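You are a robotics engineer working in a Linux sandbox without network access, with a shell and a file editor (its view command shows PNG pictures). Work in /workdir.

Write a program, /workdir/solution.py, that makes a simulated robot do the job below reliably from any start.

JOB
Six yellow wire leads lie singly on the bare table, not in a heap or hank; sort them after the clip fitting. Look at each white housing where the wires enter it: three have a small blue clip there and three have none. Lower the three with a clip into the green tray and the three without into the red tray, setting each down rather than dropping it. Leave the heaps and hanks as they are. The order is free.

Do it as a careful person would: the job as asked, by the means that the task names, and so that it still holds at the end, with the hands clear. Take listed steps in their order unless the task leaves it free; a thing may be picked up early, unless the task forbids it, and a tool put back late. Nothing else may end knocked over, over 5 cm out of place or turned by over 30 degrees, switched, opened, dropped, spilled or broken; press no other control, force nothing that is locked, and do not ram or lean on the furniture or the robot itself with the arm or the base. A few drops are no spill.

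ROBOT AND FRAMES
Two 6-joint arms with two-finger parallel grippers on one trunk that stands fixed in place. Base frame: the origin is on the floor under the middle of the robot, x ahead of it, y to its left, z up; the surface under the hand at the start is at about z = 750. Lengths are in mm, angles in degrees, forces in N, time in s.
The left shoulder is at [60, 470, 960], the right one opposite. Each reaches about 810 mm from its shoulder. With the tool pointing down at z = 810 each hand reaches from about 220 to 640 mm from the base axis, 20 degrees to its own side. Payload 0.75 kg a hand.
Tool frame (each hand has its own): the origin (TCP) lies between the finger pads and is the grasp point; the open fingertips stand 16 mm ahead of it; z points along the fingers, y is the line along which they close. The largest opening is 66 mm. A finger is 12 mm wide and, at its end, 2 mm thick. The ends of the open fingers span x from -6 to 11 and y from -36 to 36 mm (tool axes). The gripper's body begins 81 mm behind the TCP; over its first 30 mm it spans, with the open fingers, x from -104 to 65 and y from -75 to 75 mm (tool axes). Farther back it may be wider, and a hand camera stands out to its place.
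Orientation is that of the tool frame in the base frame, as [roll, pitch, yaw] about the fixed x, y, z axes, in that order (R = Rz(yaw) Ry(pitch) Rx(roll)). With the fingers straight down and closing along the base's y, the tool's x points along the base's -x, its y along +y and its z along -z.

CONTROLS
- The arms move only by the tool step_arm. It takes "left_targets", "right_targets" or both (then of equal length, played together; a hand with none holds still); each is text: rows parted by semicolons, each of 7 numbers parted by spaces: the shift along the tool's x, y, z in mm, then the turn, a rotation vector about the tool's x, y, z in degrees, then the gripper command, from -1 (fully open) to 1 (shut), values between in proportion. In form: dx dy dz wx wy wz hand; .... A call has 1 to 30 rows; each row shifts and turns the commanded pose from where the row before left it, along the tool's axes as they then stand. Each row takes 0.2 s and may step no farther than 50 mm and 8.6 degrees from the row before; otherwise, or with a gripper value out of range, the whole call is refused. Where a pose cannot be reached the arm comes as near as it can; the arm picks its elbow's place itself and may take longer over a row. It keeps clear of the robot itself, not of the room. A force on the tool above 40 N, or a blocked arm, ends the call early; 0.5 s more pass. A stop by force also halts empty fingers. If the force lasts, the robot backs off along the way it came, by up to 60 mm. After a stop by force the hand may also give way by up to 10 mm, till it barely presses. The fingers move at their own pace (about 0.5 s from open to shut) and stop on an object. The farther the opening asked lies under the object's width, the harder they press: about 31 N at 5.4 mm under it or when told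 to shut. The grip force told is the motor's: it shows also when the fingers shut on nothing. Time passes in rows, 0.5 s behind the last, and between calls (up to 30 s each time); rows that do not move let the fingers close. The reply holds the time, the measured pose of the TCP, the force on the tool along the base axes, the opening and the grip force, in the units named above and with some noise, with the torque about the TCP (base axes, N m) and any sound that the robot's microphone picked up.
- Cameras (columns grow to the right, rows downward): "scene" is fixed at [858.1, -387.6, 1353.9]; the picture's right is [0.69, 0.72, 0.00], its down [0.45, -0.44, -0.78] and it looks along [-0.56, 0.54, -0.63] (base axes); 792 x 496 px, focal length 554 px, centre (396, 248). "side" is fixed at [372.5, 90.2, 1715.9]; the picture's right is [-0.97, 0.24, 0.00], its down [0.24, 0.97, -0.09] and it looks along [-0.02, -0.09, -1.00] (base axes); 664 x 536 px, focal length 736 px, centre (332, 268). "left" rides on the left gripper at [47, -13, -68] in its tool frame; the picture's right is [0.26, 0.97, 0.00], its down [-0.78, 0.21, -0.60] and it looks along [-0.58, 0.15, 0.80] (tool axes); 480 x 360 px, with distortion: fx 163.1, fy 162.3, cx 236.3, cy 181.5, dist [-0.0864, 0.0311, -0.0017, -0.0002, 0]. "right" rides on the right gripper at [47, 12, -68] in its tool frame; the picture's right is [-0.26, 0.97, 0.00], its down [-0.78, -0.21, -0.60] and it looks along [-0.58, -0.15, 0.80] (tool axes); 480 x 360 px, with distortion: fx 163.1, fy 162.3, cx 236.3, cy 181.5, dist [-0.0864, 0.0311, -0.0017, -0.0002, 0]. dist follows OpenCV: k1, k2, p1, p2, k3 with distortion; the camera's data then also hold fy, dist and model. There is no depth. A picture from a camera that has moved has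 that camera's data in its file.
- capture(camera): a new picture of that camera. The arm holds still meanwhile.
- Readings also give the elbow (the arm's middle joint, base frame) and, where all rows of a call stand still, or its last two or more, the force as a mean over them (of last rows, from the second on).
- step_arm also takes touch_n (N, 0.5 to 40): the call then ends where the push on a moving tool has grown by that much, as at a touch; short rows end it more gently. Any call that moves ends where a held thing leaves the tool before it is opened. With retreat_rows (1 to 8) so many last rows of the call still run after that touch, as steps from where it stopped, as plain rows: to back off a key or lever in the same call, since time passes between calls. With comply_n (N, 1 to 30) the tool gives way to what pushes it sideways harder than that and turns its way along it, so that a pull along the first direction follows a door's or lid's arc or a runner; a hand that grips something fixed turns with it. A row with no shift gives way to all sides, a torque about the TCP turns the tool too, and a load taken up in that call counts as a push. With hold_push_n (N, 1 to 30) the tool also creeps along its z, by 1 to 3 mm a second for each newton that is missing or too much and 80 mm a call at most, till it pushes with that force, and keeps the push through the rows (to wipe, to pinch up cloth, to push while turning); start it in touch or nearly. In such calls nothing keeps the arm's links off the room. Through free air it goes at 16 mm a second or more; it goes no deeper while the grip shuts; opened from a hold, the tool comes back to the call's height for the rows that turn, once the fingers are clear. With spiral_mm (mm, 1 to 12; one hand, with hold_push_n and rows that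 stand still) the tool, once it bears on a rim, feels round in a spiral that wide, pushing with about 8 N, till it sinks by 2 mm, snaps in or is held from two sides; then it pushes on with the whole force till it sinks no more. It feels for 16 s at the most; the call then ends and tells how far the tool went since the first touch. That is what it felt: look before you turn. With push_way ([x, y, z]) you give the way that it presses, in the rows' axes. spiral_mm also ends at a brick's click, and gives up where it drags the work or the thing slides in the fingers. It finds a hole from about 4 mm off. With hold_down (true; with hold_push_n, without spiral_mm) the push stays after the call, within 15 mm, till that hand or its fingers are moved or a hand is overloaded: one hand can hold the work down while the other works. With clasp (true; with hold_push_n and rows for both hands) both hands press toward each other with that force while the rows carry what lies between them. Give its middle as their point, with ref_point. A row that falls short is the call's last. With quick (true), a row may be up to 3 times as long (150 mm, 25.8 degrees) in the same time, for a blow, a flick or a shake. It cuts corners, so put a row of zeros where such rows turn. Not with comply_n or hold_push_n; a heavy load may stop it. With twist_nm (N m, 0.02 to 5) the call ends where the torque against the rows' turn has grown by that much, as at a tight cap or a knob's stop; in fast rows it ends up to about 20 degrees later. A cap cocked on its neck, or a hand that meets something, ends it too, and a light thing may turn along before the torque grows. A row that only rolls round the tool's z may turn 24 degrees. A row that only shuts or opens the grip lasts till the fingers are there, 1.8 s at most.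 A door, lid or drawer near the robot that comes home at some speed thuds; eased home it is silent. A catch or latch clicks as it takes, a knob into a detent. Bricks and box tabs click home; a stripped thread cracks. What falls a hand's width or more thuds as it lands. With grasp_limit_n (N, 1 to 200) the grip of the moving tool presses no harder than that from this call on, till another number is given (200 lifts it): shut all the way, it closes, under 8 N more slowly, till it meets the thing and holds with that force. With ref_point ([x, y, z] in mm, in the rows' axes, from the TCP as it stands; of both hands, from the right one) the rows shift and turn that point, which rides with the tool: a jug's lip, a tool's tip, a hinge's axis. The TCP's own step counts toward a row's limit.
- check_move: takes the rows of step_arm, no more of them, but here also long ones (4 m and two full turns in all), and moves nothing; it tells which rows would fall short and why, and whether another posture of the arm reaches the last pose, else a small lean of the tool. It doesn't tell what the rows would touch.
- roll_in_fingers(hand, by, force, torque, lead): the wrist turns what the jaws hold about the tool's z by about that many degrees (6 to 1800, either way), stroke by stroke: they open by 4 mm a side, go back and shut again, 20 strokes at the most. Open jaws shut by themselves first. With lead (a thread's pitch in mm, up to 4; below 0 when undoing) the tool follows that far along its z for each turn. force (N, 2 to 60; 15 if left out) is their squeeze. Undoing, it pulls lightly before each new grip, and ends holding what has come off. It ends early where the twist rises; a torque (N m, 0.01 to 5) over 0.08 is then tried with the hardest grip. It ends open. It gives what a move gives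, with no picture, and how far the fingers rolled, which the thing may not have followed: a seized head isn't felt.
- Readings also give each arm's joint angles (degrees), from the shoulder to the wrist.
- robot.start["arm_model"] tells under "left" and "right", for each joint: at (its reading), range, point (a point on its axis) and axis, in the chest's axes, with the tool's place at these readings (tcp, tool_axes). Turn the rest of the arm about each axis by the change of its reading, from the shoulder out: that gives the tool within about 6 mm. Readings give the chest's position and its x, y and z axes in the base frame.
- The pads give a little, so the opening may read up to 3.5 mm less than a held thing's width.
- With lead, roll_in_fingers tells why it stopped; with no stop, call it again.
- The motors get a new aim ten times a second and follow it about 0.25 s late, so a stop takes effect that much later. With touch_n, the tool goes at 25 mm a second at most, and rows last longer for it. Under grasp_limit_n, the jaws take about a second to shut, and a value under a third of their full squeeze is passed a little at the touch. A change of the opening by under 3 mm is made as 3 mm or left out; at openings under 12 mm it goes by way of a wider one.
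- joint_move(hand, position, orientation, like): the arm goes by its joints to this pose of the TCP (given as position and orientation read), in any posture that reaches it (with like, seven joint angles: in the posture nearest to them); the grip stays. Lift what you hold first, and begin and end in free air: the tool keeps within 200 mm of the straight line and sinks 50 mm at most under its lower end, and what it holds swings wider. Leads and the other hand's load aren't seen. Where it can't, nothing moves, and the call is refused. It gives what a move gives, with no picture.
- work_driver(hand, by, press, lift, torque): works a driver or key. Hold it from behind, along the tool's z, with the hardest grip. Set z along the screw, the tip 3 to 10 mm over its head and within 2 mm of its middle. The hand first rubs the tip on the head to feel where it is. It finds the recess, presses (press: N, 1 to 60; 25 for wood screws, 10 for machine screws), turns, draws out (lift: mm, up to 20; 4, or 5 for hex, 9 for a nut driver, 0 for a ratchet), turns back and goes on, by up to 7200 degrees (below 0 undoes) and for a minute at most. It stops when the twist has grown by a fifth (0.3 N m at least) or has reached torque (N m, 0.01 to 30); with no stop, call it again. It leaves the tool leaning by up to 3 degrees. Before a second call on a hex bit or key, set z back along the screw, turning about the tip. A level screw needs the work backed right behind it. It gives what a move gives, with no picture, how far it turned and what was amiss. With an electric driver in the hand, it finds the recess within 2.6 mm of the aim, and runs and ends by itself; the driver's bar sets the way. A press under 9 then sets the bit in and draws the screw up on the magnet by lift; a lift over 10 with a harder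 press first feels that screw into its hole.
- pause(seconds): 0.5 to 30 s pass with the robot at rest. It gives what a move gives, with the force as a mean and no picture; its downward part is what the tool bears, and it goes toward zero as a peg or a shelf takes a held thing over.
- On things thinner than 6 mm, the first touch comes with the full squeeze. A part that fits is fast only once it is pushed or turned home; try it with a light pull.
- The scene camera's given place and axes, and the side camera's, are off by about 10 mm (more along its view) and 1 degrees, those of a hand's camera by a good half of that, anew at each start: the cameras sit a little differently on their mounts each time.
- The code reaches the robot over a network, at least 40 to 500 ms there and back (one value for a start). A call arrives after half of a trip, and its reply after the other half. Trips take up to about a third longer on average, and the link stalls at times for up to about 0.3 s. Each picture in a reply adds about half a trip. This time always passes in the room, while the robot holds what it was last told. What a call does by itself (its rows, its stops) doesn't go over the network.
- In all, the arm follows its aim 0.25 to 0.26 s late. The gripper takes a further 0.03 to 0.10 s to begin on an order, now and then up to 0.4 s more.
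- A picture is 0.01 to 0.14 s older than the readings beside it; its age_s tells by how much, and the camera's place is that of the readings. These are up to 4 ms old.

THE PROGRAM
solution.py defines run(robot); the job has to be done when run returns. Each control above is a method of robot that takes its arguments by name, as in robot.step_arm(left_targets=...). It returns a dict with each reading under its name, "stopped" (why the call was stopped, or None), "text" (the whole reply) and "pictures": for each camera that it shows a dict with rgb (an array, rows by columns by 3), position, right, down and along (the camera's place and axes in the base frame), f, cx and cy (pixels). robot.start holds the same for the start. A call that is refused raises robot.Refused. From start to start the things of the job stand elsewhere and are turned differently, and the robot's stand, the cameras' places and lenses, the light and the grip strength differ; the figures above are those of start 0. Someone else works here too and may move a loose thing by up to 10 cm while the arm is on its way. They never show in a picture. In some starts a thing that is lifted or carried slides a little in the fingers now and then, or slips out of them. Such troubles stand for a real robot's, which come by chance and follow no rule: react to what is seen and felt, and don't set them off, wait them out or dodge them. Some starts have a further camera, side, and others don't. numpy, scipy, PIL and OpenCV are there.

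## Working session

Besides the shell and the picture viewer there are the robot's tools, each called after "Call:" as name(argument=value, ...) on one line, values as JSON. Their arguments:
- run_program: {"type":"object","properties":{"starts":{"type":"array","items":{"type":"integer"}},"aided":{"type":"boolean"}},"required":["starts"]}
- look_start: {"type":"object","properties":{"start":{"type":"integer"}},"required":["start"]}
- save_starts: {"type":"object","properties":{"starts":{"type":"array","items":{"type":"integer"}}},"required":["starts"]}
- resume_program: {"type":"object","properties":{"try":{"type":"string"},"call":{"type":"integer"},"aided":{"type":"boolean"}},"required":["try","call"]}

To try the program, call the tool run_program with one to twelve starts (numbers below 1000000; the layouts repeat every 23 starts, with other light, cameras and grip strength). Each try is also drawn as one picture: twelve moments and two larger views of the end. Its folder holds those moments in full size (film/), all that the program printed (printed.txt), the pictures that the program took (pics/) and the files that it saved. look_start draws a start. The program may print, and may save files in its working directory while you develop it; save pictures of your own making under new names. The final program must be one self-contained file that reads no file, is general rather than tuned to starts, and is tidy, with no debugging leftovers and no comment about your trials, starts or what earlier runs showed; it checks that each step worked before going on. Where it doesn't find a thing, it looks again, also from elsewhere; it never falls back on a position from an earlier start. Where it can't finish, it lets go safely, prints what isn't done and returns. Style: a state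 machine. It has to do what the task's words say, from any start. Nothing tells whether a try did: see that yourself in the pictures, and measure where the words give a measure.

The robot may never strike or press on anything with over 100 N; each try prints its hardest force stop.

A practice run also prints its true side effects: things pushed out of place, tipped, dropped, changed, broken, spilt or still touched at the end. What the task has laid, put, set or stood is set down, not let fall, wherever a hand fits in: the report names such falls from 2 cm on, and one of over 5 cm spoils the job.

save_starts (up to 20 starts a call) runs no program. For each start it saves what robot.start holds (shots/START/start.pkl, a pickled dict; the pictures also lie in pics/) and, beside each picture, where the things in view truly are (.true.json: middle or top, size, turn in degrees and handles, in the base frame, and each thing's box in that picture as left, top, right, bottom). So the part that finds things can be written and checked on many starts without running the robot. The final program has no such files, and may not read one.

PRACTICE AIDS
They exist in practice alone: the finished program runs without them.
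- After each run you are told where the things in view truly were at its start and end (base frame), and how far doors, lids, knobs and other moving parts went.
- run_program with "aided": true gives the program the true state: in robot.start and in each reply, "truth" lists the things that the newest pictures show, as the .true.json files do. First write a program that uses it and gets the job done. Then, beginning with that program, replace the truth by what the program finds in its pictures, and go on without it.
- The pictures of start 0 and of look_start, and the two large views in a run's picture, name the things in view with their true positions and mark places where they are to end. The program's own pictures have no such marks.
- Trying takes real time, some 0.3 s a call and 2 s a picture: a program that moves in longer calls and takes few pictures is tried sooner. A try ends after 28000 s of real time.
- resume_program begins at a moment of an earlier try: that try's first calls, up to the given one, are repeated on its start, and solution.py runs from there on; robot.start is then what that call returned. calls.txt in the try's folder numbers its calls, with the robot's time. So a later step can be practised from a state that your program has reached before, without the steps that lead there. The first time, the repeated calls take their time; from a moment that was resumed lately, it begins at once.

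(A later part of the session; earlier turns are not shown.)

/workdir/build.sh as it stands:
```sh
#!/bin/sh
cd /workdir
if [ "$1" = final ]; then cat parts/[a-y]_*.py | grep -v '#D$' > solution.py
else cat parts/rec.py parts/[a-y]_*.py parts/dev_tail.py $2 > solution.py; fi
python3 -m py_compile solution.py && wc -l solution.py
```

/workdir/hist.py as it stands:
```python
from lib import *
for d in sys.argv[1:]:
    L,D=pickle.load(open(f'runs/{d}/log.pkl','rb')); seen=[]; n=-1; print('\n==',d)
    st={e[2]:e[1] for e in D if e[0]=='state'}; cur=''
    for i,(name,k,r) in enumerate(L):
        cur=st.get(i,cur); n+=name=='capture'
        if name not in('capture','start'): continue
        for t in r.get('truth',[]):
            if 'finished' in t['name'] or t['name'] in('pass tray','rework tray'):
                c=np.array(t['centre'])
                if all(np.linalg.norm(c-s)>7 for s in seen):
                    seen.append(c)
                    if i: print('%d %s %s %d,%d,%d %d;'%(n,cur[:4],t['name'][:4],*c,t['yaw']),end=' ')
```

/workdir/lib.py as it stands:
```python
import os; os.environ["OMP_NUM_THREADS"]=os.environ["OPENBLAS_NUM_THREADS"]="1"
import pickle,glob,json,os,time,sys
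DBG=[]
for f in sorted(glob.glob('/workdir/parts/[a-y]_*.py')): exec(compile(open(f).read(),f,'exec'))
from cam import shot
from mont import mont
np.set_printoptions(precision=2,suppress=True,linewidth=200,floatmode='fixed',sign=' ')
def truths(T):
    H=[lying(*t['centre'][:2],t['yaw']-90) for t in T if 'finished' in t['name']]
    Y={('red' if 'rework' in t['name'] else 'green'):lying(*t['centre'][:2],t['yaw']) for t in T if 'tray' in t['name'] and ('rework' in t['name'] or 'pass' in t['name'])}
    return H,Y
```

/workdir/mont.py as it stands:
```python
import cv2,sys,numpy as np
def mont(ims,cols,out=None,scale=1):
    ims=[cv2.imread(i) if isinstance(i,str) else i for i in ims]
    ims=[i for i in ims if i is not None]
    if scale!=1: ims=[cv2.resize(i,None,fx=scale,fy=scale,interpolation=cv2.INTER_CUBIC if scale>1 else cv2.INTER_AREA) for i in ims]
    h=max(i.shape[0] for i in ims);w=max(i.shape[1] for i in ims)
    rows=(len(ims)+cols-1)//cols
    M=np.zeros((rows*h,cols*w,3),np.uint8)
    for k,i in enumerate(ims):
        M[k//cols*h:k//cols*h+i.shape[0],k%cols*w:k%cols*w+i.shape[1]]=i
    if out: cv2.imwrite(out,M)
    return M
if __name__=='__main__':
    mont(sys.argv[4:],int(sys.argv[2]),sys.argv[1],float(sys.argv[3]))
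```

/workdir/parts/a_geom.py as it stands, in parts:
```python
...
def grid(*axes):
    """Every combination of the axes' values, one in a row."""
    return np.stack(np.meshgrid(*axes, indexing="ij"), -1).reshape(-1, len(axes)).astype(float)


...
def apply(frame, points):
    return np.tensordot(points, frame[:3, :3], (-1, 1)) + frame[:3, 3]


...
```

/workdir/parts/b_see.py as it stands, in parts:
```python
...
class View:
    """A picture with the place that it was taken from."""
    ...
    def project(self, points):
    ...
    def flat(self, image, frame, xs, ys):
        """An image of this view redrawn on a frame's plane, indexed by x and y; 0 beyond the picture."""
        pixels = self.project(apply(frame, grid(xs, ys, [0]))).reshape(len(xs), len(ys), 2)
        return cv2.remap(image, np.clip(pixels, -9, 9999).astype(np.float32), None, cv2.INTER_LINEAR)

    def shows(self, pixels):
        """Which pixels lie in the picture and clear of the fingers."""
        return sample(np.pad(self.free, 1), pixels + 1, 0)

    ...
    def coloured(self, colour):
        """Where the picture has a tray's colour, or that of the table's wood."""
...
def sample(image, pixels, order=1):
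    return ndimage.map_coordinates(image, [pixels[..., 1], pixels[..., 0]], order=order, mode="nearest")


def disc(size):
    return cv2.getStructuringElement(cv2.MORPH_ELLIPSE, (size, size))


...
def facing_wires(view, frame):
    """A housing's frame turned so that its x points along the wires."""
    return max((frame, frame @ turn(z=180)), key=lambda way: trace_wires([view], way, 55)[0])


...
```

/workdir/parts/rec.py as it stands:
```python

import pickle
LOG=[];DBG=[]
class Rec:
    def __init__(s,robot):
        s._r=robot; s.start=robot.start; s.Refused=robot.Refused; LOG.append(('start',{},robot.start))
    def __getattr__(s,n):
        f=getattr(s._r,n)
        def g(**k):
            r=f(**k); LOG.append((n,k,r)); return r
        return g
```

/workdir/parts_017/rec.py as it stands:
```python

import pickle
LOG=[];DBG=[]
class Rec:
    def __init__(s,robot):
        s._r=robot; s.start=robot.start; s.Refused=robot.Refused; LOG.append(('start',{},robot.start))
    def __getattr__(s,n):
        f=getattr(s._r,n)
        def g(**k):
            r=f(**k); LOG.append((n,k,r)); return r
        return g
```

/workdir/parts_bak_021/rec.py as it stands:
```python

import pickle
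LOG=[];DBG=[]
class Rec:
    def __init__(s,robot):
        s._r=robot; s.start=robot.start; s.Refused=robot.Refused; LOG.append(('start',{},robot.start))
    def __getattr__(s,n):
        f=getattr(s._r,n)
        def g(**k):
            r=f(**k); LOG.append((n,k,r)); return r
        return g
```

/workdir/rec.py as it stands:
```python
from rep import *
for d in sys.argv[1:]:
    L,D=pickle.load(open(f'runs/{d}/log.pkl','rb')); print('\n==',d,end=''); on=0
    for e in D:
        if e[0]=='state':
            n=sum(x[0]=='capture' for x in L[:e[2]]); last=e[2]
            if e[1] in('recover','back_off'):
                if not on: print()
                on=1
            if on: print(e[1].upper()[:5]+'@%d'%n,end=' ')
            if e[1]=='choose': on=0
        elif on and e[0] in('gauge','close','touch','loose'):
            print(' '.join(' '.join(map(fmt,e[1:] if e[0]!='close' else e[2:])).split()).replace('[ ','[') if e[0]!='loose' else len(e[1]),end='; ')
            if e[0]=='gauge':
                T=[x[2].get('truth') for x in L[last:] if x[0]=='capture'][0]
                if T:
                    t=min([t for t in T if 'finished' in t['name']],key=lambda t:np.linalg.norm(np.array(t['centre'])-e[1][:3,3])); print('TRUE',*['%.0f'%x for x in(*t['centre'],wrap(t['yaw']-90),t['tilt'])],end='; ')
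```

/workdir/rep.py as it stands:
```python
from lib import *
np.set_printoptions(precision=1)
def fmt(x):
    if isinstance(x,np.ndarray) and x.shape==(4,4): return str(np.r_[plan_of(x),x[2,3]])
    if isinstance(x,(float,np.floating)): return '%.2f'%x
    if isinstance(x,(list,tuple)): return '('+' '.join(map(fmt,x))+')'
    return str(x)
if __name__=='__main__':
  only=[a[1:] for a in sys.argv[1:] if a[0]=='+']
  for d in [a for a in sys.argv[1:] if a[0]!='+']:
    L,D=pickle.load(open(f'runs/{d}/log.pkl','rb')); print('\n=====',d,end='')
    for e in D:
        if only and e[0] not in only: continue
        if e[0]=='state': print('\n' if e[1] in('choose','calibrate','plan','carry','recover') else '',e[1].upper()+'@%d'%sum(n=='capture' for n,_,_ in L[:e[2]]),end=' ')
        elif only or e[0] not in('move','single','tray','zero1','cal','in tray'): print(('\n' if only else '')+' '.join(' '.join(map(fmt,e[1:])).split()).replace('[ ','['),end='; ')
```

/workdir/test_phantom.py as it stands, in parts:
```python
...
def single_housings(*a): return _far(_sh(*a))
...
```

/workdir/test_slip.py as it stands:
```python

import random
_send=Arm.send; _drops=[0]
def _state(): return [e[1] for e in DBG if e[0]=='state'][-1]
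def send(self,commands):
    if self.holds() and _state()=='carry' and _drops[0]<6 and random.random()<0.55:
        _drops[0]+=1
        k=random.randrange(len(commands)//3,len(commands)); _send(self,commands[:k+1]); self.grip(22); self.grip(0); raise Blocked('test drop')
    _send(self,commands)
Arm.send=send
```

```bash
cd /workdir && cat cam.py; cat runs/022_start100/pics/039_right.json 2>/dev/null | head -c 600; cat > heap5.py <<'EOF'
from lib import *
def clutter(view,frame):
    xs, ys = np.arange(-60, 130, 2), np.arange(-74, 75, 2)
    top = cv2.morphologyEx(view.flat(view.log[..., 2], frame, xs, ys), cv2.MORPH_TOPHAT, disc(11)).ravel()
    px=view.project(apply(frame, grid(xs, ys, [0])))
    tr=cv2.dilate(cv2.morphologyEx((view.coloured('red')|view.coloured('green')).astype(np.uint8),cv2.MORPH_OPEN,disc(5)),disc(17))
    shown=view.shows(px)
    return np.mean(((top>.25)&(sample(tr,px,0)==0))[shown]),np.median(top[shown])
for d in sorted(glob.glob('runs/022*')):
    out={}
    for side in('left','right'):
        M=[]
        for f in sorted(glob.glob(d+f'/pics/*_{side}.png'))[7:]:
            j=json.load(open(f[:-4]+'.json'))
            if not(940<j['position'][2]<1010) or j['position'][0]>480: continue
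            j['rgb']=cv2.imread(f)[...,::-1]; v=View(j); v.free[150:]=0; v.free[130:,:185]=0; v.free[150:200,185:290]=1
            for h in single_housings(v,v.frame,70): M.append(clutter(v,facing_wires(v,h)))
        out[side]=(len(M),np.max(M,0) if M else None)
    print(d,out)
EOF
python3 heap5.py
```

```text
import numpy as np, cv2, pickle, json, glob
class Cam:
    def __init__(s,p):
        s.rgb=np.asarray(p['rgb']); s.p=np.array(p['position'],float)
        U,_,V=np.linalg.svd(np.array([p['right'],p['down'],p['along']],float)); s.R=U@V
        s.f=np.array([p['f'],p.get('fy',p['f'])]); s.c=np.array([p['cx'],p['cy']]); s.d=np.array(p.get('dist',np.zeros(5)),float)
    def proj(s,X):
        c=(np.asarray(X,float)-s.p)@s.R.T; z=np.maximum(c[...,2],1e-3); x=c[...,0]/z;y=c[...,1]/z
        k1,k2,p1,p2,k3=s.d; r=x*x+y*y; k=1+r*(k1+r*(k2+r*k3))
        return np.stack([x*k+2*p1*x*y+p2*(r+2*x*x),y*k+p1*(r+2*y*y)+2*p2*x*y],-1)*s.f+s.c
    def top(s,x0,x1,y0,y1,z,res):
        X,Y=np.meshgrid(np.arange(x0,x1,res),np.arange(y1,y0,-res))
        uv=np.clip(s.proj(np.stack([X,Y,np.full(X.shape,z)],-1)),-1e4,1e4).astype(np.float32)
        return cv2.remap(s.rgb,uv[...,0],uv[...,1],cv2.INTER_CUBIC)
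def shot(s):
    T={}
    for f in glob.glob(f'shots/{s}/pics/*.true.json'):
        for t in json.load(open(f))['things']: T[(t['name'],tuple(t['centre']))]=t
    return pickle.load(open(f'shots/{s}/start.pkl','rb')),[T[k] for k in sorted(T)]
def rz(a):
    a=np.radians(a); return np.array([[np.cos(a),-np.sin(a),0],[np.sin(a),np.cos(a),0],[0,0,1]])
def rounded(L,W,r,z):
    P=[]
    for k,(sx,sy) in enumerate(((1,1),(-1,1),(-1,-1),(1,-1))):
        for a in np.radians(np.linspace(0,90,5)+90*k): P.append([sx*(L/2-r)+r*np.cos(a),sy*(W/2-r)+r*np.sin(a),z])
    return np.array(P)
def solid(t):
    if 'tray' in t['name']: return np.r_[rounded(166,85,8,13),rounded(162,81,7,-13)]@rz(t['yaw']).T+t['centre']
    if 'finished' in t['name']: return np.array([[x,y,z] for x in(-5.5,5.5) for y in (-12,12) for z in (-4,4)])@rz(t['yaw']).T+t['centre']
def overlay(c,T,k=2,col=(255,0,255),im=None):
    if im is None: im=cv2.resize(c.rgb[...,::-1],None,fx=k,fy=k,interpolation=cv2.INTER_CUBIC)
    for t in T:
        P=solid(t)
        if P is None or ((P-c.p)@c.R[2]).min()<10: continue
        cv2.polylines(im,[cv2.convexHull((np.clip((c.proj(P)+.5)*k-.5,-5e3,5e3)*16).astype(np.int32))],True,col,1,cv2.LINE_AA,4)
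    return im
runs/022_start100 {'left': (3, array([ 0.04,  0.04])), 'right': (3, array([ 0.03,  0.03]))}
runs/022_start101 {'left': (5, array([ 0.07,  0.04])), 'right': (3, array([ 0.04,  0.06]))}
runs/022_start102 {'left': (4, array([ 0.06,  0.04])), 'right': (3, array([ 0.04,  0.05]))}
runs/022_start103 {'left': (4, array([ 0.08,  0.06])), 'right': (3, array([ 0.04,  0.04]))}
runs/022_start104 {'left': (4, array([ 0.06,  0.04])), 'right': (3, array([ 0.03,  0.04]))}
runs/022_start105 {'left': (3, array([ 0.04,  0.04])), 'right': (3, array([ 0.03,  0.04]))}
runs/022_start106 {'left': (4, array([ 0.07,  0.05])), 'right': (4, array([ 0.05,  0.06]))}
runs/022_start107 {'left': (3, array([ 0.03,  0.04])), 'right': (3, array([ 0.03,  0.04]))}
runs/022_start108 {'left': (4, array([ 0.07,  0.05])), 'right': (3, array([ 0.04,  0.05]))}
runs/022_start109 {'left': (3, array([ 0.04,  0.04])), 'right': (3, array([ 0.03,  0.04]))}
runs/022_start110 {'left': (3, array([ 0.04,  0.05])), 'right': (3, array([ 0.03,  0.04]))}
runs/022_start111 {'left': (5, array([ 0.05,  0.04])), 'right': (3, array([ 0.03,  0.04]))}
```

```bash
cd /workdir && sed -i 's/_drops\[0\]<6 and random.random()<0.55/_drops[0]<2 and random.random()<0.45/' test_slip.py && ./build.sh dev test_slip.py
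```

```text
1346 solution.py
```

Call:
run_program(starts=[106,101,110,104], aided=true)

```text
start 106: the program crashed; ended at 3 s after 1 calls; force stops 0; side effects: none; picture: runs/027_start106/film.png
truly, at the start (base frame, mm): finished wire lead middle [400.0, 132.0, 754.0], turned 0.0 degrees; pass tray middle [549.0, 163.0, 763.0], turned -146.0 degrees; finished wire lead middle [400.0, -88.0, 754.0], turned 0.0 degrees; rework tray middle [503.0, -77.0, 763.0], turned -90.0 degrees; finished wire lead middle [340.0, 132.0, 754.0], turned 0.0 degrees; finished wire lead middle [340.0, -88.0, 754.0], turned 0.0 degrees; finished wire lead middle [280.0, 132.0, 754.0], turned 0.0 degrees; finished wire lead middle [280.0, -88.0, 754.0], turned 0.0 degrees; retainer clip middle [340.0, 122.0, 755.0], turned 0.0 degrees; checker test key middle [588.0, -35.0, 794.0], slid to -0.0 (shut 0.0, open 3.0); parts scale tare button middle [489.0, -314.0, 769.0], slid to -0.0 (shut 0.0, open 2.0); checker power switch middle [588.0, 3.0, 791.0], turned to -12.0 degrees (shut -12.0, open 12.0); parts scale middle [575.0, -259.0, 759.0], turned -90.0 degrees; clip checker middle [615.0, -35.0, 778.0], turned -90.0 degrees
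truly, at the end (base frame, mm): finished wire lead middle [400.0, 132.0, 754.0], turned 0.0 degrees; pass tray middle [549.0, 163.0, 763.0], turned -146.0 degrees; finished wire lead middle [400.0, -88.0, 754.0], turned 0.0 degrees; rework tray middle [503.0, -77.0, 763.0], turned -90.0 degrees; finished wire lead middle [340.0, 132.0, 754.0], turned 0.0 degrees; finished wire lead middle [340.0, -88.0, 754.0], turned 0.0 degrees; finished wire lead middle [280.0, 132.0, 754.0], turned 0.0 degrees; finished wire lead middle [280.0, -88.0, 754.0], turned 0.0 degrees; checker test key middle [588.0, -35.0, 794.0], slid to -0.0 (shut 0.0, open 3.0); retainer clip middle [340.0, 122.0, 755.0], turned 0.0 degrees; parts scale tare button middle [489.0, -314.0, 769.0], slid to -0.0 (shut 0.0, open 2.0); checker power switch middle [588.0, 3.0, 791.0], turned to -12.0 degrees (shut -12.0, open 12.0); flexible wire lead middle [575.0, 310.0, 783.0], turned 122.0 degrees; banded lead hank middle [611.0, 342.0, 769.0], turned -90.0 degrees; parts scale middle [575.0, -259.0, 759.0], turned -90.0 degrees; clip checker middle [615.0, -35.0, 778.0], turned -90.0 degrees
truly, parts that move: checker test key slides from 0 (shut) to 3 (open) mm: -0 at the start, -0 to -0 on the way, -0 at the end; parts scale tare button slides from 0 (shut) to 2 (open) mm: -0 at the start, -0 to -0 on the way, -0 at the end; checker power switch turns from -12 (shut) to 12 (open) degrees: -12 at the start, -12 to -12 on the way, -12 at the end
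Traceback (most recent call last):
  File "solution.py", line 1335, in run
    try: _run(Rec(robot))
         ~~~~^^^^^^^^^^^^
  File "solution.py", line 1326, in run
    sorter.run(sorter.survey)
    ~~~~~~~~~~^^^^^^^^^^^^^^^
  File "solution.py", line 907, in run
    state = state()
  File "solution.py", line 1000, in survey
    arm.park()
    ~~~~~~~~^^
  File "solution.py", line 714, in park
    self.travel(fingers_at(lying(300, self.sign * 340, 180, TABLE + 240)))
    ~~~~~~~~~~~^^^^^^^^^^^^^^^^^^^^^^^^^^^^^^^^^^^^^^^^^^^^^^^^^^^^^^^^^^^
  File "solution.py", line 688, in travel
    self.move(*[raised(tool) for tool in (self.tool, goal) if apply(tool, TIP)[2] < SAFE - 10], goal)
    ~~~~~~~~~^^^^^^^^^^^^^^^^^^^^^^^^^^^^^^^^^^^^^^^^^^^^^^^^^^^^^^^^^^^^^^^^^^^^^^^^^^^^^^^^^^^^^^^^
  File "solution.py", line 647, in move
    surprise = np.clip(self.command - self.joints - self.lag[way], -0.6, 0.6) * ran * taken
               ~~~~~~~~~~~~~~~~~~~~~~~~~~~~~~~~~~~~~~~~~~~~~~~~~~~~~~~~~~~~~~~~~~~~~^~~~~~~
TypeError: unsupported operand type(s) for *: 'float' and 'NoneType'

start 101: the program crashed; ended at 2 s after 1 calls; force stops 0; side effects: none; picture: runs/027_start101/film.png
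truly, at the start (base frame, mm): finished wire lead middle [400.0, 132.0, 754.0], turned 0.0 degrees; pass tray middle [549.0, 163.0, 763.0], turned -35.0 degrees; finished wire lead middle [400.0, -88.0, 754.0], turned 0.0 degrees; rework tray middle [484.0, -48.0, 763.0], turned -86.0 degrees; finished wire lead middle [340.0, 132.0, 754.0], turned 0.0 degrees; finished wire lead middle [340.0, -88.0, 754.0], turned 0.0 degrees; finished wire lead middle [280.0, 132.0, 754.0], turned 0.0 degrees; finished wire lead middle [280.0, -88.0, 754.0], turned 0.0 degrees; retainer clip middle [340.0, 122.0, 755.0], turned 0.0 degrees; retainer clip middle [400.0, 122.0, 755.0], turned 0.0 degrees; parts scale middle [575.0, -259.0, 759.0], turned -90.0 degrees; checker test key middle [588.0, -35.0, 794.0], slid to -0.0 (shut 0.0, open 3.0); checker power switch middle [588.0, 3.0, 791.0], turned to -12.0 degrees (shut -12.0, open 12.0); flexible wire lead middle [575.0, 310.0, 783.0], turned 122.0 degrees; clip checker middle [615.0, -35.0, 778.0], turned -90.0 degrees; flexible wire lead middle [601.0, 310.0, 775.0], turned 135.0 degrees
truly, at the end (base frame, mm): finished wire lead middle [400.0, 132.0, 754.0], turned 0.0 degrees; pass tray middle [549.0, 163.0, 763.0], turned -35.0 degrees; finished wire lead middle [400.0, -88.0, 754.0], turned 0.0 degrees; rework tray middle [484.0, -48.0, 763.0], turned -86.0 degrees; finished wire lead middle [340.0, 132.0, 754.0], turned 0.0 degrees; finished wire lead middle [340.0, -88.0, 754.0], turned 0.0 degrees; finished wire lead middle [280.0, 132.0, 754.0], turned 0.0 degrees; finished wire lead middle [280.0, -88.0, 754.0], turned 0.0 degrees; parts scale middle [575.0, -259.0, 759.0], turned -90.0 degrees; checker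 test key middle [588.0, -35.0, 794.0], slid to -0.0 (shut 0.0, open 3.0); checker power switch middle [588.0, 3.0, 791.0], turned to -12.0 degrees (shut -12.0, open 12.0); clip checker middle [615.0, -35.0, 778.0], turned -90.0 degrees; retainer clip middle [340.0, 122.0, 755.0], turned 0.0 degrees; retainer clip middle [400.0, 122.0, 755.0], turned 0.0 degrees; flexible wire lead middle [575.0, 310.0, 783.0], turned 122.0 degrees; banded lead hank middle [611.0, 342.0, 769.0], turned -90.0 degrees
truly, parts that move: checker test key slides from 0 (shut) to 3 (open) mm: -0 at the start, -0 to -0 on the way, -0 at the end; checker power switch turns from -12 (shut) to 12 (open) degrees: -12 at the start, -12 to -12 on the way, -12 at the end
Traceback (most recent call last):
  File "solution.py", line 1335, in run
    try: _run(Rec(robot))
         ~~~~^^^^^^^^^^^^
  File "solution.py", line 1326, in run
    sorter.run(sorter.survey)
    ~~~~~~~~~~^^^^^^^^^^^^^^^
  File "solution.py", line 907, in run
    state = state()
  File "solution.py", line 1000, in survey
    arm.park()
    ~~~~~~~~^^
  File "solution.py", line 714, in park
    self.travel(fingers_at(lying(300, self.sign * 340, 180, TABLE + 240)))
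    ~~~~~~~~~~~^^^^^^^^^^^^^^^^^^^^^^^^^^^^^^^^^^^^^^^^^^^^^^^^^^^^^^^^^^^
  File "solution.py", line 688, in travel
    self.move(*[raised(tool) for tool in (self.tool, goal) if apply(tool, TIP)[2] < SAFE - 10], goal)
    ~~~~~~~~~^^^^^^^^^^^^^^^^^^^^^^^^^^^^^^^^^^^^^^^^^^^^^^^^^^^^^^^^^^^^^^^^^^^^^^^^^^^^^^^^^^^^^^^^
  File "solution.py", line 647, in move
    surprise = np.clip(self.command - self.joints - self.lag[way], -0.6, 0.6) * ran * taken
               ~~~~~~~~~~~~~~~~~~~~~~~~~~~~~~~~~~~~~~~~~~~~~~~~~~~~~~~~~~~~~~~~~~~~~^~~~~~~
TypeError: unsupported operand type(s) for *: 'float' and 'NoneType'

start 110: the program crashed; ended at 3 s after 1 calls; force stops 0; side effects: none; picture: runs/027_start110/film.png
truly, at the start (base frame, mm): finished wire lead middle [350.0, 132.0, 754.0], turned 0.0 degrees; pass tray middle [464.0, 157.0, 763.0], turned -136.0 degrees; finished wire lead middle [350.0, -88.0, 754.0], turned 0.0 degrees; rework tray middle [453.0, -77.0, 763.0], turned -90.0 degrees; finished wire lead middle [290.0, 132.0, 754.0], turned 0.0 degrees; finished wire lead middle [290.0, -88.0, 754.0], turned 0.0 degrees; finished wire lead middle [230.0, 132.0, 754.0], turned 0.0 degrees; finished wire lead middle [230.0, -88.0, 754.0], turned 0.0 degrees; checker test key middle [538.0, -35.0, 794.0], slid to -0.0 (shut 0.0, open 3.0); checker power switch middle [538.0, 3.0, 791.0], turned to -12.0 degrees (shut -12.0, open 12.0); flexible wire lead middle [525.0, 310.0, 783.0], turned 122.0 degrees; clip checker middle [565.0, -35.0, 778.0], turned -90.0 degrees; flexible wire lead middle [551.0, 310.0, 775.0], turned 135.0 degrees; parts scale tare button middle [439.0, -314.0, 769.0], slid to -0.0 (shut 0.0, open 2.0);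 banded lead hank middle [561.0, 342.0, 769.0], turned -90.0 degrees; parts scale middle [525.0, -259.0, 759.0], turned -90.0 degrees
truly, at the end (base frame, mm): finished wire lead middle [350.0, 132.0, 754.0], turned 0.0 degrees; pass tray middle [464.0, 157.0, 763.0], turned -136.0 degrees; finished wire lead middle [350.0, -88.0, 754.0], turned 0.0 degrees; rework tray middle [453.0, -77.0, 763.0], turned -90.0 degrees; finished wire lead middle [290.0, 132.0, 754.0], turned 0.0 degrees; finished wire lead middle [290.0, -88.0, 754.0], turned 0.0 degrees; finished wire lead middle [230.0, 132.0, 754.0], turned 0.0 degrees; finished wire lead middle [230.0, -88.0, 754.0], turned 0.0 degrees; flexible wire lead middle [525.0, 310.0, 783.0], turned 122.0 degrees; banded lead hank middle [561.0, 342.0, 769.0], turned -90.0 degrees; flexible wire lead middle [551.0, 310.0, 775.0], turned 135.0 degrees; checker test key middle [538.0, -35.0, 794.0], slid to -0.0 (shut 0.0, open 3.0); checker power switch middle [538.0, 3.0, 791.0], turned to -12.0 degrees (shut -12.0, open 12.0); retainer clip middle [539.0, 519.0, 771.0], turned 23.0 degrees; retainer clip middle [561.0, 473.0, 761.0], turned -169.0 degrees; retainer clip middle [564.0, 486.0, 767.0], turned 0.0 degrees
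truly, parts that move: checker test key slides from 0 (shut) to 3 (open) mm: -0 at the start, -0 to -0 on the way, -0 at the end; checker power switch turns from -12 (shut) to 12 (open) degrees: -12 at the start, -12 to -12 on the way, -12 at the end; parts scale tare button slides from 0 (shut) to 2 (open) mm: -0 at the start, -0 to -0 on the way, -0 at the end
Traceback (most recent call last):
  File "solution.py", line 1335, in run
    try: _run(Rec(robot))
         ~~~~^^^^^^^^^^^^
  File "solution.py", line 1326, in run
    sorter.run(sorter.survey)
    ~~~~~~~~~~^^^^^^^^^^^^^^^
  File "solution.py", line 907, in run
    state = state()
  File "solution.py", line 1000, in survey
    arm.park()
    ~~~~~~~~^^
  File "solution.py", line 714, in park
    self.travel(fingers_at(lying(300, self.sign * 340, 180, TABLE + 240)))
    ~~~~~~~~~~~^^^^^^^^^^^^^^^^^^^^^^^^^^^^^^^^^^^^^^^^^^^^^^^^^^^^^^^^^^^
  File "solution.py", line 688, in travel
    self.move(*[raised(tool) for tool in (self.tool, goal) if apply(tool, TIP)[2] < SAFE - 10], goal)
    ~~~~~~~~~^^^^^^^^^^^^^^^^^^^^^^^^^^^^^^^^^^^^^^^^^^^^^^^^^^^^^^^^^^^^^^^^^^^^^^^^^^^^^^^^^^^^^^^^
  File "solution.py", line 647, in move
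    surprise = np.clip(self.command - self.joints - self.lag[way], -0.6, 0.6) * ran * taken
               ~~~~~~~~~~~~~~~~~~~~~~~~~~~~~~~~~~~~~~~~~~~~~~~~~~~~~~~~~~~~~~~~~~~~~^~~~~~~
TypeError: unsupported operand type(s) for *: 'float' and 'NoneType'

start 104: the program crashed; ended at 3 s after 1 calls; force stops 0; side effects: none; picture: runs/027_start104/film.png
truly, at the start (base frame, mm): finished wire lead middle [400.0, 132.0, 754.0], turned 0.0 degrees; pass tray middle [506.0, 143.0, 763.0], turned 56.0 degrees; finished wire lead middle [400.0, -88.0, 754.0], turned 0.0 degrees; rework tray middle [503.0, -77.0, 763.0], turned -90.0 degrees; finished wire lead middle [340.0, 132.0, 754.0], turned 0.0 degrees; finished wire lead middle [340.0, -88.0, 754.0], turned 0.0 degrees; finished wire lead middle [280.0, 132.0, 754.0], turned 0.0 degrees; finished wire lead middle [280.0, -88.0, 754.0], turned 0.0 degrees; checker test key middle [588.0, -35.0, 794.0], slid to -0.0 (shut 0.0, open 3.0); checker power switch middle [588.0, 3.0, 791.0], turned to -12.0 degrees (shut -12.0, open 12.0); parts scale tare button middle [489.0, -314.0, 769.0], slid to -0.0 (shut 0.0, open 2.0); clip checker middle [615.0, -35.0, 778.0], turned -90.0 degrees
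truly, at the end (base frame, mm): finished wire lead middle [400.0, 132.0, 754.0], turned 0.0 degrees; pass tray middle [506.0, 143.0, 763.0], turned 56.0 degrees; finished wire lead middle [400.0, -88.0, 754.0], turned 0.0 degrees; rework tray middle [503.0, -77.0, 763.0], turned -90.0 degrees; finished wire lead middle [340.0, 132.0, 754.0], turned 0.0 degrees; finished wire lead middle [340.0, -88.0, 754.0], turned 0.0 degrees; finished wire lead middle [280.0, 132.0, 754.0], turned 0.0 degrees; finished wire lead middle [280.0, -88.0, 754.0], turned 0.0 degrees; flexible wire lead middle [575.0, 310.0, 783.0], turned 122.0 degrees; banded lead hank middle [611.0, 342.0, 769.0], turned -90.0 degrees; flexible wire lead middle [601.0, 310.0, 775.0], turned 135.0 degrees; retainer clip middle [574.0, 482.0, 752.0], turned 170.0 degrees; retainer clip middle [588.0, 474.0, 760.0], turned 62.0 degrees; retainer clip middle [593.0, 478.0, 764.0], turned -26.0 degrees; retainer clip middle [602.0, 473.0, 756.0], turned 159.0 degrees; retainer clip middle [602.0, 466.0, 752.0], turned -60.0 degrees
truly, parts that move: checker test key slides from 0 (shut) to 3 (open) mm: -0 at the start, -0 to -0 on the way, -0 at the end; checker power switch turns from -12 (shut) to 12 (open) degrees: -12 at the start, -12 to -12 on the way, -12 at the end; parts scale tare button slides from 0 (shut) to 2 (open) mm: -0 at the start, -0 to -0 on the way, -0 at the end
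Traceback (most recent call last):
  File "solution.py", line 1335, in run
    try: _run(Rec(robot))
         ~~~~^^^^^^^^^^^^
  File "solution.py", line 1326, in run
    sorter.run(sorter.survey)
    ~~~~~~~~~~^^^^^^^^^^^^^^^
  File "solution.py", line 907, in run
    state = state()
  File "solution.py", line 1000, in survey
    arm.park()
    ~~~~~~~~^^
  File "solution.py", line 714, in park
    self.travel(fingers_at(lying(300, self.sign * 340, 180, TABLE + 240)))
    ~~~~~~~~~~~^^^^^^^^^^^^^^^^^^^^^^^^^^^^^^^^^^^^^^^^^^^^^^^^^^^^^^^^^^^
  File "solution.py", line 688, in travel
    self.move(*[raised(tool) for tool in (self.tool, goal) if apply(tool, TIP)[2] < SAFE - 10], goal)
    ~~~~~~~~~^^^^^^^^^^^^^^^^^^^^^^^^^^^^^^^^^^^^^^^^^^^^^^^^^^^^^^^^^^^^^^^^^^^^^^^^^^^^^^^^^^^^^^^^
  File "solution.py", line 647, in move
    surprise = np.clip(self.command - self.joints - self.lag[way], -0.6, 0.6) * ran * taken
               ~~~~~~~~~~~~~~~~~~~~~~~~~~~~~~~~~~~~~~~~~~~~~~~~~~~~~~~~~~~~~~~~~~~~~^~~~~~~
TypeError: unsupported operand type(s) for *: 'float' and 'NoneType'
```

```bash
cd /workdir && sed -i 's/^    _send(self,commands)$/    return _send(self,commands)/' test_slip.py && tail -3 test_slip.py && ./build.sh dev test_slip.py
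```

```text
        k=random.randrange(len(commands)//3,len(commands)); _send(self,commands[:k+1]); self.grip(22); self.grip(0); raise Blocked('test drop')
    return _send(self,commands)
Arm.send=send
1346 solution.py
```

Call:
run_program(starts=[106,101,110,104], aided=true)

```text
start 106: the program ran to its end; ended at 506 s after 276 calls; force stops 0; side effects: none; picture: runs/028_start106/film.png
truly, at the start (base frame, mm): finished wire lead middle [400.0, 132.0, 754.0], turned 0.0 degrees; pass tray middle [549.0, 163.0, 763.0], turned -146.0 degrees; finished wire lead middle [400.0, -88.0, 754.0], turned 0.0 degrees; rework tray middle [503.0, -77.0, 763.0], turned -90.0 degrees; finished wire lead middle [340.0, 132.0, 754.0], turned 0.0 degrees; finished wire lead middle [340.0, -88.0, 754.0], turned 0.0 degrees; finished wire lead middle [280.0, 132.0, 754.0], turned 0.0 degrees; finished wire lead middle [280.0, -88.0, 754.0], turned 0.0 degrees; retainer clip middle [340.0, 122.0, 755.0], turned 0.0 degrees; checker test key middle [588.0, -35.0, 794.0], slid to -0.0 (shut 0.0, open 3.0); parts scale tare button middle [489.0, -314.0, 769.0], slid to -0.0 (shut 0.0, open 2.0); checker power switch middle [588.0, 3.0, 791.0], turned to -12.0 degrees (shut -12.0, open 12.0); parts scale middle [575.0, -259.0, 759.0], turned -90.0 degrees; clip checker middle [615.0, -35.0, 778.0], turned -90.0 degrees
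truly, at the end (base frame, mm): finished wire lead middle [504.0, 117.0, 758.0], turned 136.0 degrees; pass tray middle [552.0, 158.0, 763.0], turned -148.0 degrees; finished wire lead middle [502.0, -138.0, 758.0], turned 177.0 degrees; rework tray middle [501.0, -77.0, 763.0], turned -90.0 degrees; finished wire lead middle [515.0, 99.0, 758.0], turned 123.0 degrees; finished wire lead middle [480.0, -139.0, 759.0], turned 2.0 degrees; finished wire lead middle [490.0, 137.0, 758.0], turned 117.0 degrees; finished wire lead middle [526.0, -138.0, 758.0], turned -165.0 degrees; parts scale tare button middle [489.0, -314.0, 769.0], slid to -0.0 (shut 0.0, open 2.0); flexible wire lead middle [575.0, 310.0, 783.0], turned 122.0 degrees; banded lead hank middle [611.0, 342.0, 769.0], turned -90.0 degrees; parts scale middle [575.0, -259.0, 759.0], turned -90.0 degrees; flexible wire lead middle [601.0, 310.0, 775.0], turned 135.0 degrees; retainer clip middle [630.0, 414.0, 754.0], turned 90.0 degrees; retainer clip middle [640.0, 410.0, 752.0], turned -80.0 degrees
truly, parts that move: checker test key slides from 0 (shut) to 3 (open) mm: -0 at the start, -0 to -0 on the way, -0 at the end; parts scale tare button slides from 0 (shut) to 2 (open) mm: -0 at the start, -0 to -0 on the way, -0 at the end; checker power switch turns from -12 (shut) to 12 (open) degrees: -12 at the start, -12 to -12 on the way, -12 at the end
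Trying again: test drop
Done: three leads with a clip lie in the green tray, three without in the red one.

start 101: the program ran to its end; ended at 495 s after 310 calls; force stops 0; side effects: none; picture: runs/028_start101/film.png
truly, at the start (base frame, mm): finished wire lead middle [400.0, 132.0, 754.0], turned 0.0 degrees; pass tray middle [549.0, 163.0, 763.0], turned -35.0 degrees; finished wire lead middle [400.0, -88.0, 754.0], turned 0.0 degrees; rework tray middle [484.0, -48.0, 763.0], turned -86.0 degrees; finished wire lead middle [340.0, 132.0, 754.0], turned 0.0 degrees; finished wire lead middle [340.0, -88.0, 754.0], turned 0.0 degrees; finished wire lead middle [280.0, 132.0, 754.0], turned 0.0 degrees; finished wire lead middle [280.0, -88.0, 754.0], turned 0.0 degrees; retainer clip middle [340.0, 122.0, 755.0], turned 0.0 degrees; retainer clip middle [400.0, 122.0, 755.0], turned 0.0 degrees; parts scale middle [575.0, -259.0, 759.0], turned -90.0 degrees; checker test key middle [588.0, -35.0, 794.0], slid to -0.0 (shut 0.0, open 3.0); checker power switch middle [588.0, 3.0, 791.0], turned to -12.0 degrees (shut -12.0, open 12.0); flexible wire lead middle [575.0, 310.0, 783.0], turned 122.0 degrees; clip checker middle [615.0, -35.0, 778.0], turned -90.0 degrees; flexible wire lead middle [601.0, 310.0, 775.0], turned 135.0 degrees
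truly, at the end (base frame, mm): finished wire lead middle [488.0, 174.0, 758.0], turned 76.0 degrees; pass tray middle [551.0, 161.0, 763.0], turned -36.0 degrees; finished wire lead middle [496.0, -114.0, 758.0], turned -9.0 degrees; rework tray middle [509.0, -52.0, 763.0], turned -100.0 degrees; finished wire lead middle [513.0, 218.0, 758.0], turned 37.0 degrees; finished wire lead middle [520.0, -118.0, 758.0], turned 159.0 degrees; finished wire lead middle [503.0, 197.0, 758.0], turned 45.0 degrees; finished wire lead middle [474.0, -94.0, 758.0], turned 153.0 degrees; parts scale tare button middle [489.0, -314.0, 769.0], slid to -0.0 (shut 0.0, open 2.0); flexible wire lead middle [575.0, 310.0, 783.0], turned 122.0 degrees; banded lead hank middle [611.0, 342.0, 769.0], turned -90.0 degrees; parts scale middle [575.0, -259.0, 759.0], turned -90.0 degrees; flexible wire lead middle [601.0, 310.0, 775.0], turned 135.0 degrees; retainer clip middle [574.0, 482.0, 752.0], turned 170.0 degrees; retainer clip middle [588.0, 474.0, 760.0], turned 62.0 degrees; retainer clip middle [593.0, 478.0, 764.0], turned -26.0 degrees
truly, parts that move: checker test key slides from 0 (shut) to 3 (open) mm: -0 at the start, -0 to -0 on the way, -0 at the end; checker power switch turns from -12 (shut) to 12 (open) degrees: -12 at the start, -12 to -12 on the way, -12 at the end; parts scale tare button slides from 0 (shut) to 2 (open) mm: -0 at the start, -0 to -0 on the way, -0 at the end
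Trying again: test drop
Trying again: test drop
Trying again: the housing wasn't found between the fingers
Done: three leads with a clip lie in the green tray, three without in the red one.

start 110: the program ran to its end; ended at 428 s after 281 calls; force stops 0; side effects: none; picture: runs/028_start110/film.png
truly, at the start (base frame, mm): finished wire lead middle [350.0, 132.0, 754.0], turned 0.0 degrees; pass tray middle [464.0, 157.0, 763.0], turned -136.0 degrees; finished wire lead middle [350.0, -88.0, 754.0], turned 0.0 degrees; rework tray middle [453.0, -77.0, 763.0], turned -90.0 degrees; finished wire lead middle [290.0, 132.0, 754.0], turned 0.0 degrees; finished wire lead middle [290.0, -88.0, 754.0], turned 0.0 degrees; finished wire lead middle [230.0, 132.0, 754.0], turned 0.0 degrees; finished wire lead middle [230.0, -88.0, 754.0], turned 0.0 degrees; checker test key middle [538.0, -35.0, 794.0], slid to -0.0 (shut 0.0, open 3.0); checker power switch middle [538.0, 3.0, 791.0], turned to -12.0 degrees (shut -12.0, open 12.0); flexible wire lead middle [525.0, 310.0, 783.0], turned 122.0 degrees; clip checker middle [565.0, -35.0, 778.0], turned -90.0 degrees; flexible wire lead middle [551.0, 310.0, 775.0], turned 135.0 degrees; parts scale tare button middle [439.0, -314.0, 769.0], slid to -0.0 (shut 0.0, open 2.0); banded lead hank middle [561.0, 342.0, 769.0], turned -90.0 degrees; parts scale middle [525.0, -259.0, 759.0], turned -90.0 degrees
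truly, at the end (base frame, mm): finished wire lead middle [515.0, 198.0, 758.0], turned -36.0 degrees; pass tray middle [471.0, 153.0, 763.0], turned -139.0 degrees; finished wire lead middle [439.0, -85.0, 758.0], turned 175.0 degrees; rework tray middle [443.0, -23.0, 763.0], turned -94.0 degrees; finished wire lead middle [500.0, 216.0, 758.0], turned -46.0 degrees; finished wire lead middle [461.0, -86.0, 758.0], turned 173.0 degrees; finished wire lead middle [534.0, 179.0, 758.0], turned -49.0 degrees; finished wire lead middle [412.0, -85.0, 761.0], turned -95.0 degrees; parts scale tare button middle [439.0, -314.0, 769.0], slid to -0.0 (shut 0.0, open 2.0); flexible wire lead middle [525.0, 310.0, 783.0], turned 122.0 degrees; banded lead hank middle [561.0, 342.0, 769.0], turned -90.0 degrees; parts scale middle [525.0, -259.0, 759.0], turned -90.0 degrees; flexible wire lead middle [551.0, 310.0, 775.0], turned 135.0 degrees; retainer clip middle [539.0, 519.0, 771.0], turned 23.0 degrees; retainer clip middle [561.0, 473.0, 761.0], turned -169.0 degrees; retainer clip middle [564.0, 486.0, 767.0], turned 0.0 degrees
truly, parts that move: checker test key slides from 0 (shut) to 3 (open) mm: -0 at the start, -0 to -0 on the way, -0 at the end; checker power switch turns from -12 (shut) to 12 (open) degrees: -12 at the start, -12 to -12 on the way, -12 at the end; parts scale tare button slides from 0 (shut) to 2 (open) mm: -0 at the start, -0 to -0 on the way, -0 at the end
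Trying again: test drop
Trying again: the red tray isn't quite where it was
Done: three leads with a clip lie in the green tray, three without in the red one.

start 104: the program ran to its end; ended at 396 s after 270 calls; force stops 0; side effects: none; picture: runs/028_start104/film.png
truly, at the start (base frame, mm): finished wire lead middle [400.0, 132.0, 754.0], turned 0.0 degrees; pass tray middle [506.0, 143.0, 763.0], turned 56.0 degrees; finished wire lead middle [400.0, -88.0, 754.0], turned 0.0 degrees; rework tray middle [503.0, -77.0, 763.0], turned -90.0 degrees; finished wire lead middle [340.0, 132.0, 754.0], turned 0.0 degrees; finished wire lead middle [340.0, -88.0, 754.0], turned 0.0 degrees; finished wire lead middle [280.0, 132.0, 754.0], turned 0.0 degrees; finished wire lead middle [280.0, -88.0, 754.0], turned 0.0 degrees; checker test key middle [588.0, -35.0, 794.0], slid to -0.0 (shut 0.0, open 3.0); checker power switch middle [588.0, 3.0, 791.0], turned to -12.0 degrees (shut -12.0, open 12.0); parts scale tare button middle [489.0, -314.0, 769.0], slid to -0.0 (shut 0.0, open 2.0); clip checker middle [615.0, -35.0, 778.0], turned -90.0 degrees
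truly, at the end (base frame, mm): finished wire lead middle [539.0, 193.0, 758.0], turned -19.0 degrees; pass tray middle [509.0, 140.0, 763.0], turned 56.0 degrees; finished wire lead middle [503.0, -136.0, 758.0], turned 179.0 degrees; rework tray middle [502.0, -75.0, 763.0], turned -90.0 degrees; finished wire lead middle [519.0, 205.0, 758.0], turned -31.0 degrees; finished wire lead middle [524.0, -140.0, 758.0], turned 178.0 degrees; finished wire lead middle [557.0, 181.0, 758.0], turned -38.0 degrees; finished wire lead middle [479.0, -137.0, 758.0], turned -176.0 degrees; parts scale tare button middle [489.0, -314.0, 769.0], slid to -0.0 (shut 0.0, open 2.0); flexible wire lead middle [575.0, 310.0, 783.0], turned 122.0 degrees; banded lead hank middle [611.0, 342.0, 769.0], turned -90.0 degrees; flexible wire lead middle [601.0, 310.0, 775.0], turned 135.0 degrees; parts scale middle [575.0, -259.0, 759.0], turned -90.0 degrees; retainer clip middle [574.0, 482.0, 752.0], turned 170.0 degrees; retainer clip middle [588.0, 474.0, 760.0], turned 62.0 degrees; retainer clip middle [593.0, 478.0, 764.0], turned -26.0 degrees
truly, parts that move: checker test key slides from 0 (shut) to 3 (open) mm: -0 at the start, -0 to -0 on the way, -0 at the end; checker power switch turns from -12 (shut) to 12 (open) degrees: -12 at the start, -12 to -12 on the way, -12 at the end; parts scale tare button slides from 0 (shut) to 2 (open) mm: -0 at the start, -0 to -0 on the way, -0 at the end
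Trying again: test drop
Done: three leads with a clip lie in the green tray, three without in the red one.
```

```bash
cd /workdir && python3 rep.py 028_start110 | cut -c1-330 | sed -n 6,22p; python3 hist.py 028_start110 028_start101 | cut -c1-900; python3 rep.py 028_start101 | cut -c1-330 | sed -n 6,24p
```

```text
 CHOOSE@13  INSPECT@13 [223.0 -82.7 -86.5 750.0] 0.19 -10.82;  READ_CLIP@14 [224.6 -83.2 -88.3 750.0] 0.37 0.00 0.26 [0.6 1.6 -1.8]; 
 PLAN@15 37.08 0 26 [-0.2 8.0 0.0] [-62.6 21.0 3.7 4.0] [0.1 0.1] -9.00;  GRASP@15 [1.0 -1.3 2.5]; 
 CARRY@16  BACK_OFF@16 
 RECOVER@16 ([373.4 -164.4 106.9 760.0]);  GAUGE@17 [373.3 -164.1 109.5 751.5] 3.47 0.26 0.13 1.68;  READ_CLIP@19 [372.8 -163.1 113.3 751.6] 0.25 0.00 0.27 [1.1 0.1 3.8]; 
 PLAN@20 17.56 0 26 [1.4 0.5 0.0] [-62.7 21.0 -3.2 4.0] [0.1 0.1] -2.13;  GRASP@20 [-1.5 -0.3 -0.6]; 
 CARRY@21  LINE_UP@21 [52.3 18.6 -0.7]; 
 CARRY@22  LINE_UP@22 [1.1 -0.1 -0.5];  SET_DOWN@23 [-0.1 -0.4 -0.9];  VERIFY@23 
 CHOOSE@24  INSPECT@24 [283.5 -81.9 -89.5 750.0] 0.16 7.54;  READ_CLIP@25 [284.7 -82.8 -89.3 750.0] 0.35 0.00 0.25 [1.0 1.2 0.2]; 
 PLAN@26 21.92 0 26 [-0.0 0.0 0.0] [-62.8 -21.0 -2.0 4.0] [0.1 -0.1] 7.36;  GRASP@26 [2.6 -0.1 1.2]; 
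 CARRY@27  LINE_UP@27 [0.6 -0.0 0.4];  SET_DOWN@28 [0.8 1.7 1.4];  VERIFY@28 
 CHOOSE@29  INSPECT@29 [343.5 -81.3 -89.5 750.0] 0.25 1.68;  READ_CLIP@30 [345.0 -82.1 -88.3 750.0] 0.35 0.00 0.27 [0.9 1.4 1.2]; 
 PLAN@31 15.81 0 26 [-0.0 0.0 0.0] [-63.0 0.0 -0.5 4.0] [0.1 0.0] 0.50;  GRASP@31 [-1.8 -0.7 1.0]; 
 CARRY@32  LINE_UP@32 [0.3 -1.2 0.1];  SET_DOWN@33 [0.1 1.4 0.7];  VERIFY@33 
 CHOOSE@34  INSPECT@34 [234.2 125.8 -89.5 750.0] 0.25 -2.53;  READ_CLIP@35 [232.9 124.4 -91.2 750.0] 0.30 22.75 0.26 [1.4 -1.4 -1.7]; 
 PLAN@36 37.49 0 26 [0.2 8.0 0.0] [62.6 -18.0 176.2 4.0] [0.1 -0.0] -0.80;  GRASP@36 [1.9 -1.0 3.8]; 
 CARRY@37  LINE_UP@37 [1.1 -2.1 -0.5];  SET_DOWN@38 [8.4 -5.8 1.0];  VERIFY@38 
 CHOOSE@39  INSPECT@39 [293.7 125.3 -90.5 750.0] 0.21 5.88;  READ_CLIP@40 [293.0 123.9 -92.3 750.0] 0.37 23.50 0.25 [1.4 -0.6 -1.7]; 

== 028_start110
16 reco fini 377,-171,758 -47; 19 read rewo 440,-24,763 -92; 21 line fini 427,-176,800 -75; 22 line fini 412,-123,801 -76; 23 veri fini 419,-86,761 -95; 27 line fini 457,-123,796 174; 28 veri fini 461,-86,758 173; 32 line fini 434,-123,797 175; 33 veri fini 439,-85,758 175; 33 veri fini 412,-85,761 -95; 37 line fini 549,208,793 -45; 38 veri fini 531,182,758 -49; 42 line fini 529,234,795 -49; 43 veri pass 470,153,763 -139; 43 veri fini 505,212,758 -51; 47 line fini 538,220,796 -38; 48 veri fini 515,198,758 -36; 
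== 028_start101
16 line fini 477,-147,796 -171; 17 veri fini 467,-113,758 -173; 21 line fini 514,-143,796 -177; 22 veri fini 507,-110,758 -177; 26 reco fini 481,-131,781 52; 31 line fini 488,-146,802 6; 31 line rewo 508,-53,763 -101; 31 line fini 519,-119,758 158; 31 line fini 473,-94,758 153; 32 veri fini 496,-114,758 -9; 36 line fini 459,188,798 74; 37 veri fini 491,183,758 73; 41 reco fini 462,217,779 36; 52 line fini 490,243,802 39; 53 veri fini 513,218,758 37; 57 line fini 480,223,795 46; 58 veri fini 488,174,758 76; 58 veri fini 503,197,758 45; 
 CHOOSE@13  INSPECT@13 [278.6 -83.8 -86.5 750.0] 0.21 -10.82;  READ_CLIP@14 [277.6 -82.9 -87.1 750.0] 0.37 0.00 0.26 [-1.0 -1.0 -0.6]; 
 PLAN@15 21.21 0 26 [-0.0 0.0 0.0] [-62.5 21.0 4.8 4.0] [0.1 0.1] -10.19;  GRASP@15 [0.9 -1.2 4.4]; 
 CARRY@16  LINE_UP@16 [-0.8 2.7 1.5];  SET_DOWN@17 [-1.1 0.7 1.4];  VERIFY@17 
 CHOOSE@18  INSPECT@18 [338.8 -82.8 -89.5 750.0] 0.18 7.54;  READ_CLIP@19 [338.0 -81.9 -88.5 750.0] 0.38 0.00 0.25 [-1.0 -0.8 1.0]; 
 PLAN@20 21.52 0 26 [-0.0 0.0 0.0] [-62.9 -21.0 -1.2 4.0] [0.1 -0.1] 6.54;  GRASP@20 [1.7 -1.2 4.1]; 
 CARRY@21  LINE_UP@21 [-0.5 3.0 0.6];  SET_DOWN@22 [-0.3 0.3 2.7];  VERIFY@22 
 CHOOSE@23  INSPECT@23 [399.0 -82.3 -89.5 750.0] 0.26 1.68;  READ_CLIP@24 [398.1 -81.7 -87.5 750.0] 0.39 0.00 0.27 [-0.6 -1.0 1.9]; 
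 PLAN@25 15.94 0 26 [-0.0 0.0 0.0] [-63.0 0.0 0.2 4.0] [0.1 -0.0] -0.22;  GRASP@25 [2.4 -0.9 5.4]; 
 CARRY@26  BACK_OFF@26 
 RECOVER@26 ([485.1 -121.0 144.2 760.0]);  GAUGE@27 [479.9 -123.9 146.3 778.9] -13.88 0.45 0.24 -6.71;  READ_CLIP@29 [481.1 -125.1 144.1 779.1] 0.44 0.00 0.28 [-1.6 0.4 -2.2]; 
 PLAN@30 11.00 0 26 [-3.3 -4.9 -0.0] [-62.6 3.0 3.8 4.0] [0.1 -0.0] -4.53;  GRASP@30 [-0.3 0.3 0.2]; 
 CARRY@31  LINE_UP@31 [-8.5 -10.3 -16.0];  SET_DOWN@32 [3.2 3.0 1.3];  VERIFY@32 
 CHOOSE@33  INSPECT@33 [416.4 146.9 -89.5 750.0] 0.19 -11.63;  READ_CLIP@34 [416.2 148.2 -87.7 750.0] 0.27 22.00 0.24 [-1.4 -0.1 1.7]; 
 PLAN@35 34.30 10 26 [10.0 0.4 0.0] [61.2 21.0 -161.4 4.0] [0.0 -0.1] -13.36;  GRASP@35 [-0.5 0.4 6.2]; 
 CARRY@36  LINE_UP@36 [-6.6 3.7 -0.6];  SET_DOWN@37 [2.3 -1.5 0.9];  VERIFY@37 
 CHOOSE@38  INSPECT@38 [356.0 144.9 -89.5 750.0] 0.20 7.54;  READ_CLIP@39 [356.4 146.1 -87.8 750.0] 0.31 21.50 0.25 [-1.2 0.4 1.6]; 
 PLAN@40 20.14 10 26 [10.0 0.4 0.0] [61.9 -21.0 168.8 4.0] [0.0 0.1] 5.90;  GRASP@40 [0.0 -0.3 5.8]; 
 CARRY@41  BACK_OFF@41 
 RECOVER@41 ([478.8 236.0 -52.2 760.0]);  GAUGE@42 [475.0 234.5 -51.1 778.0] 1.98 0.23 0.20 10.82;  READ_CLIP@44 [477.6 233.3 -53.9 778.1] 0.00 24.00 0.28 [2.6 1.3 -2.8]; [476.1 234.4 -52.9 778.0] 0.42 19.25 0.09 [0.8 0.8 -1.8]; 
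```

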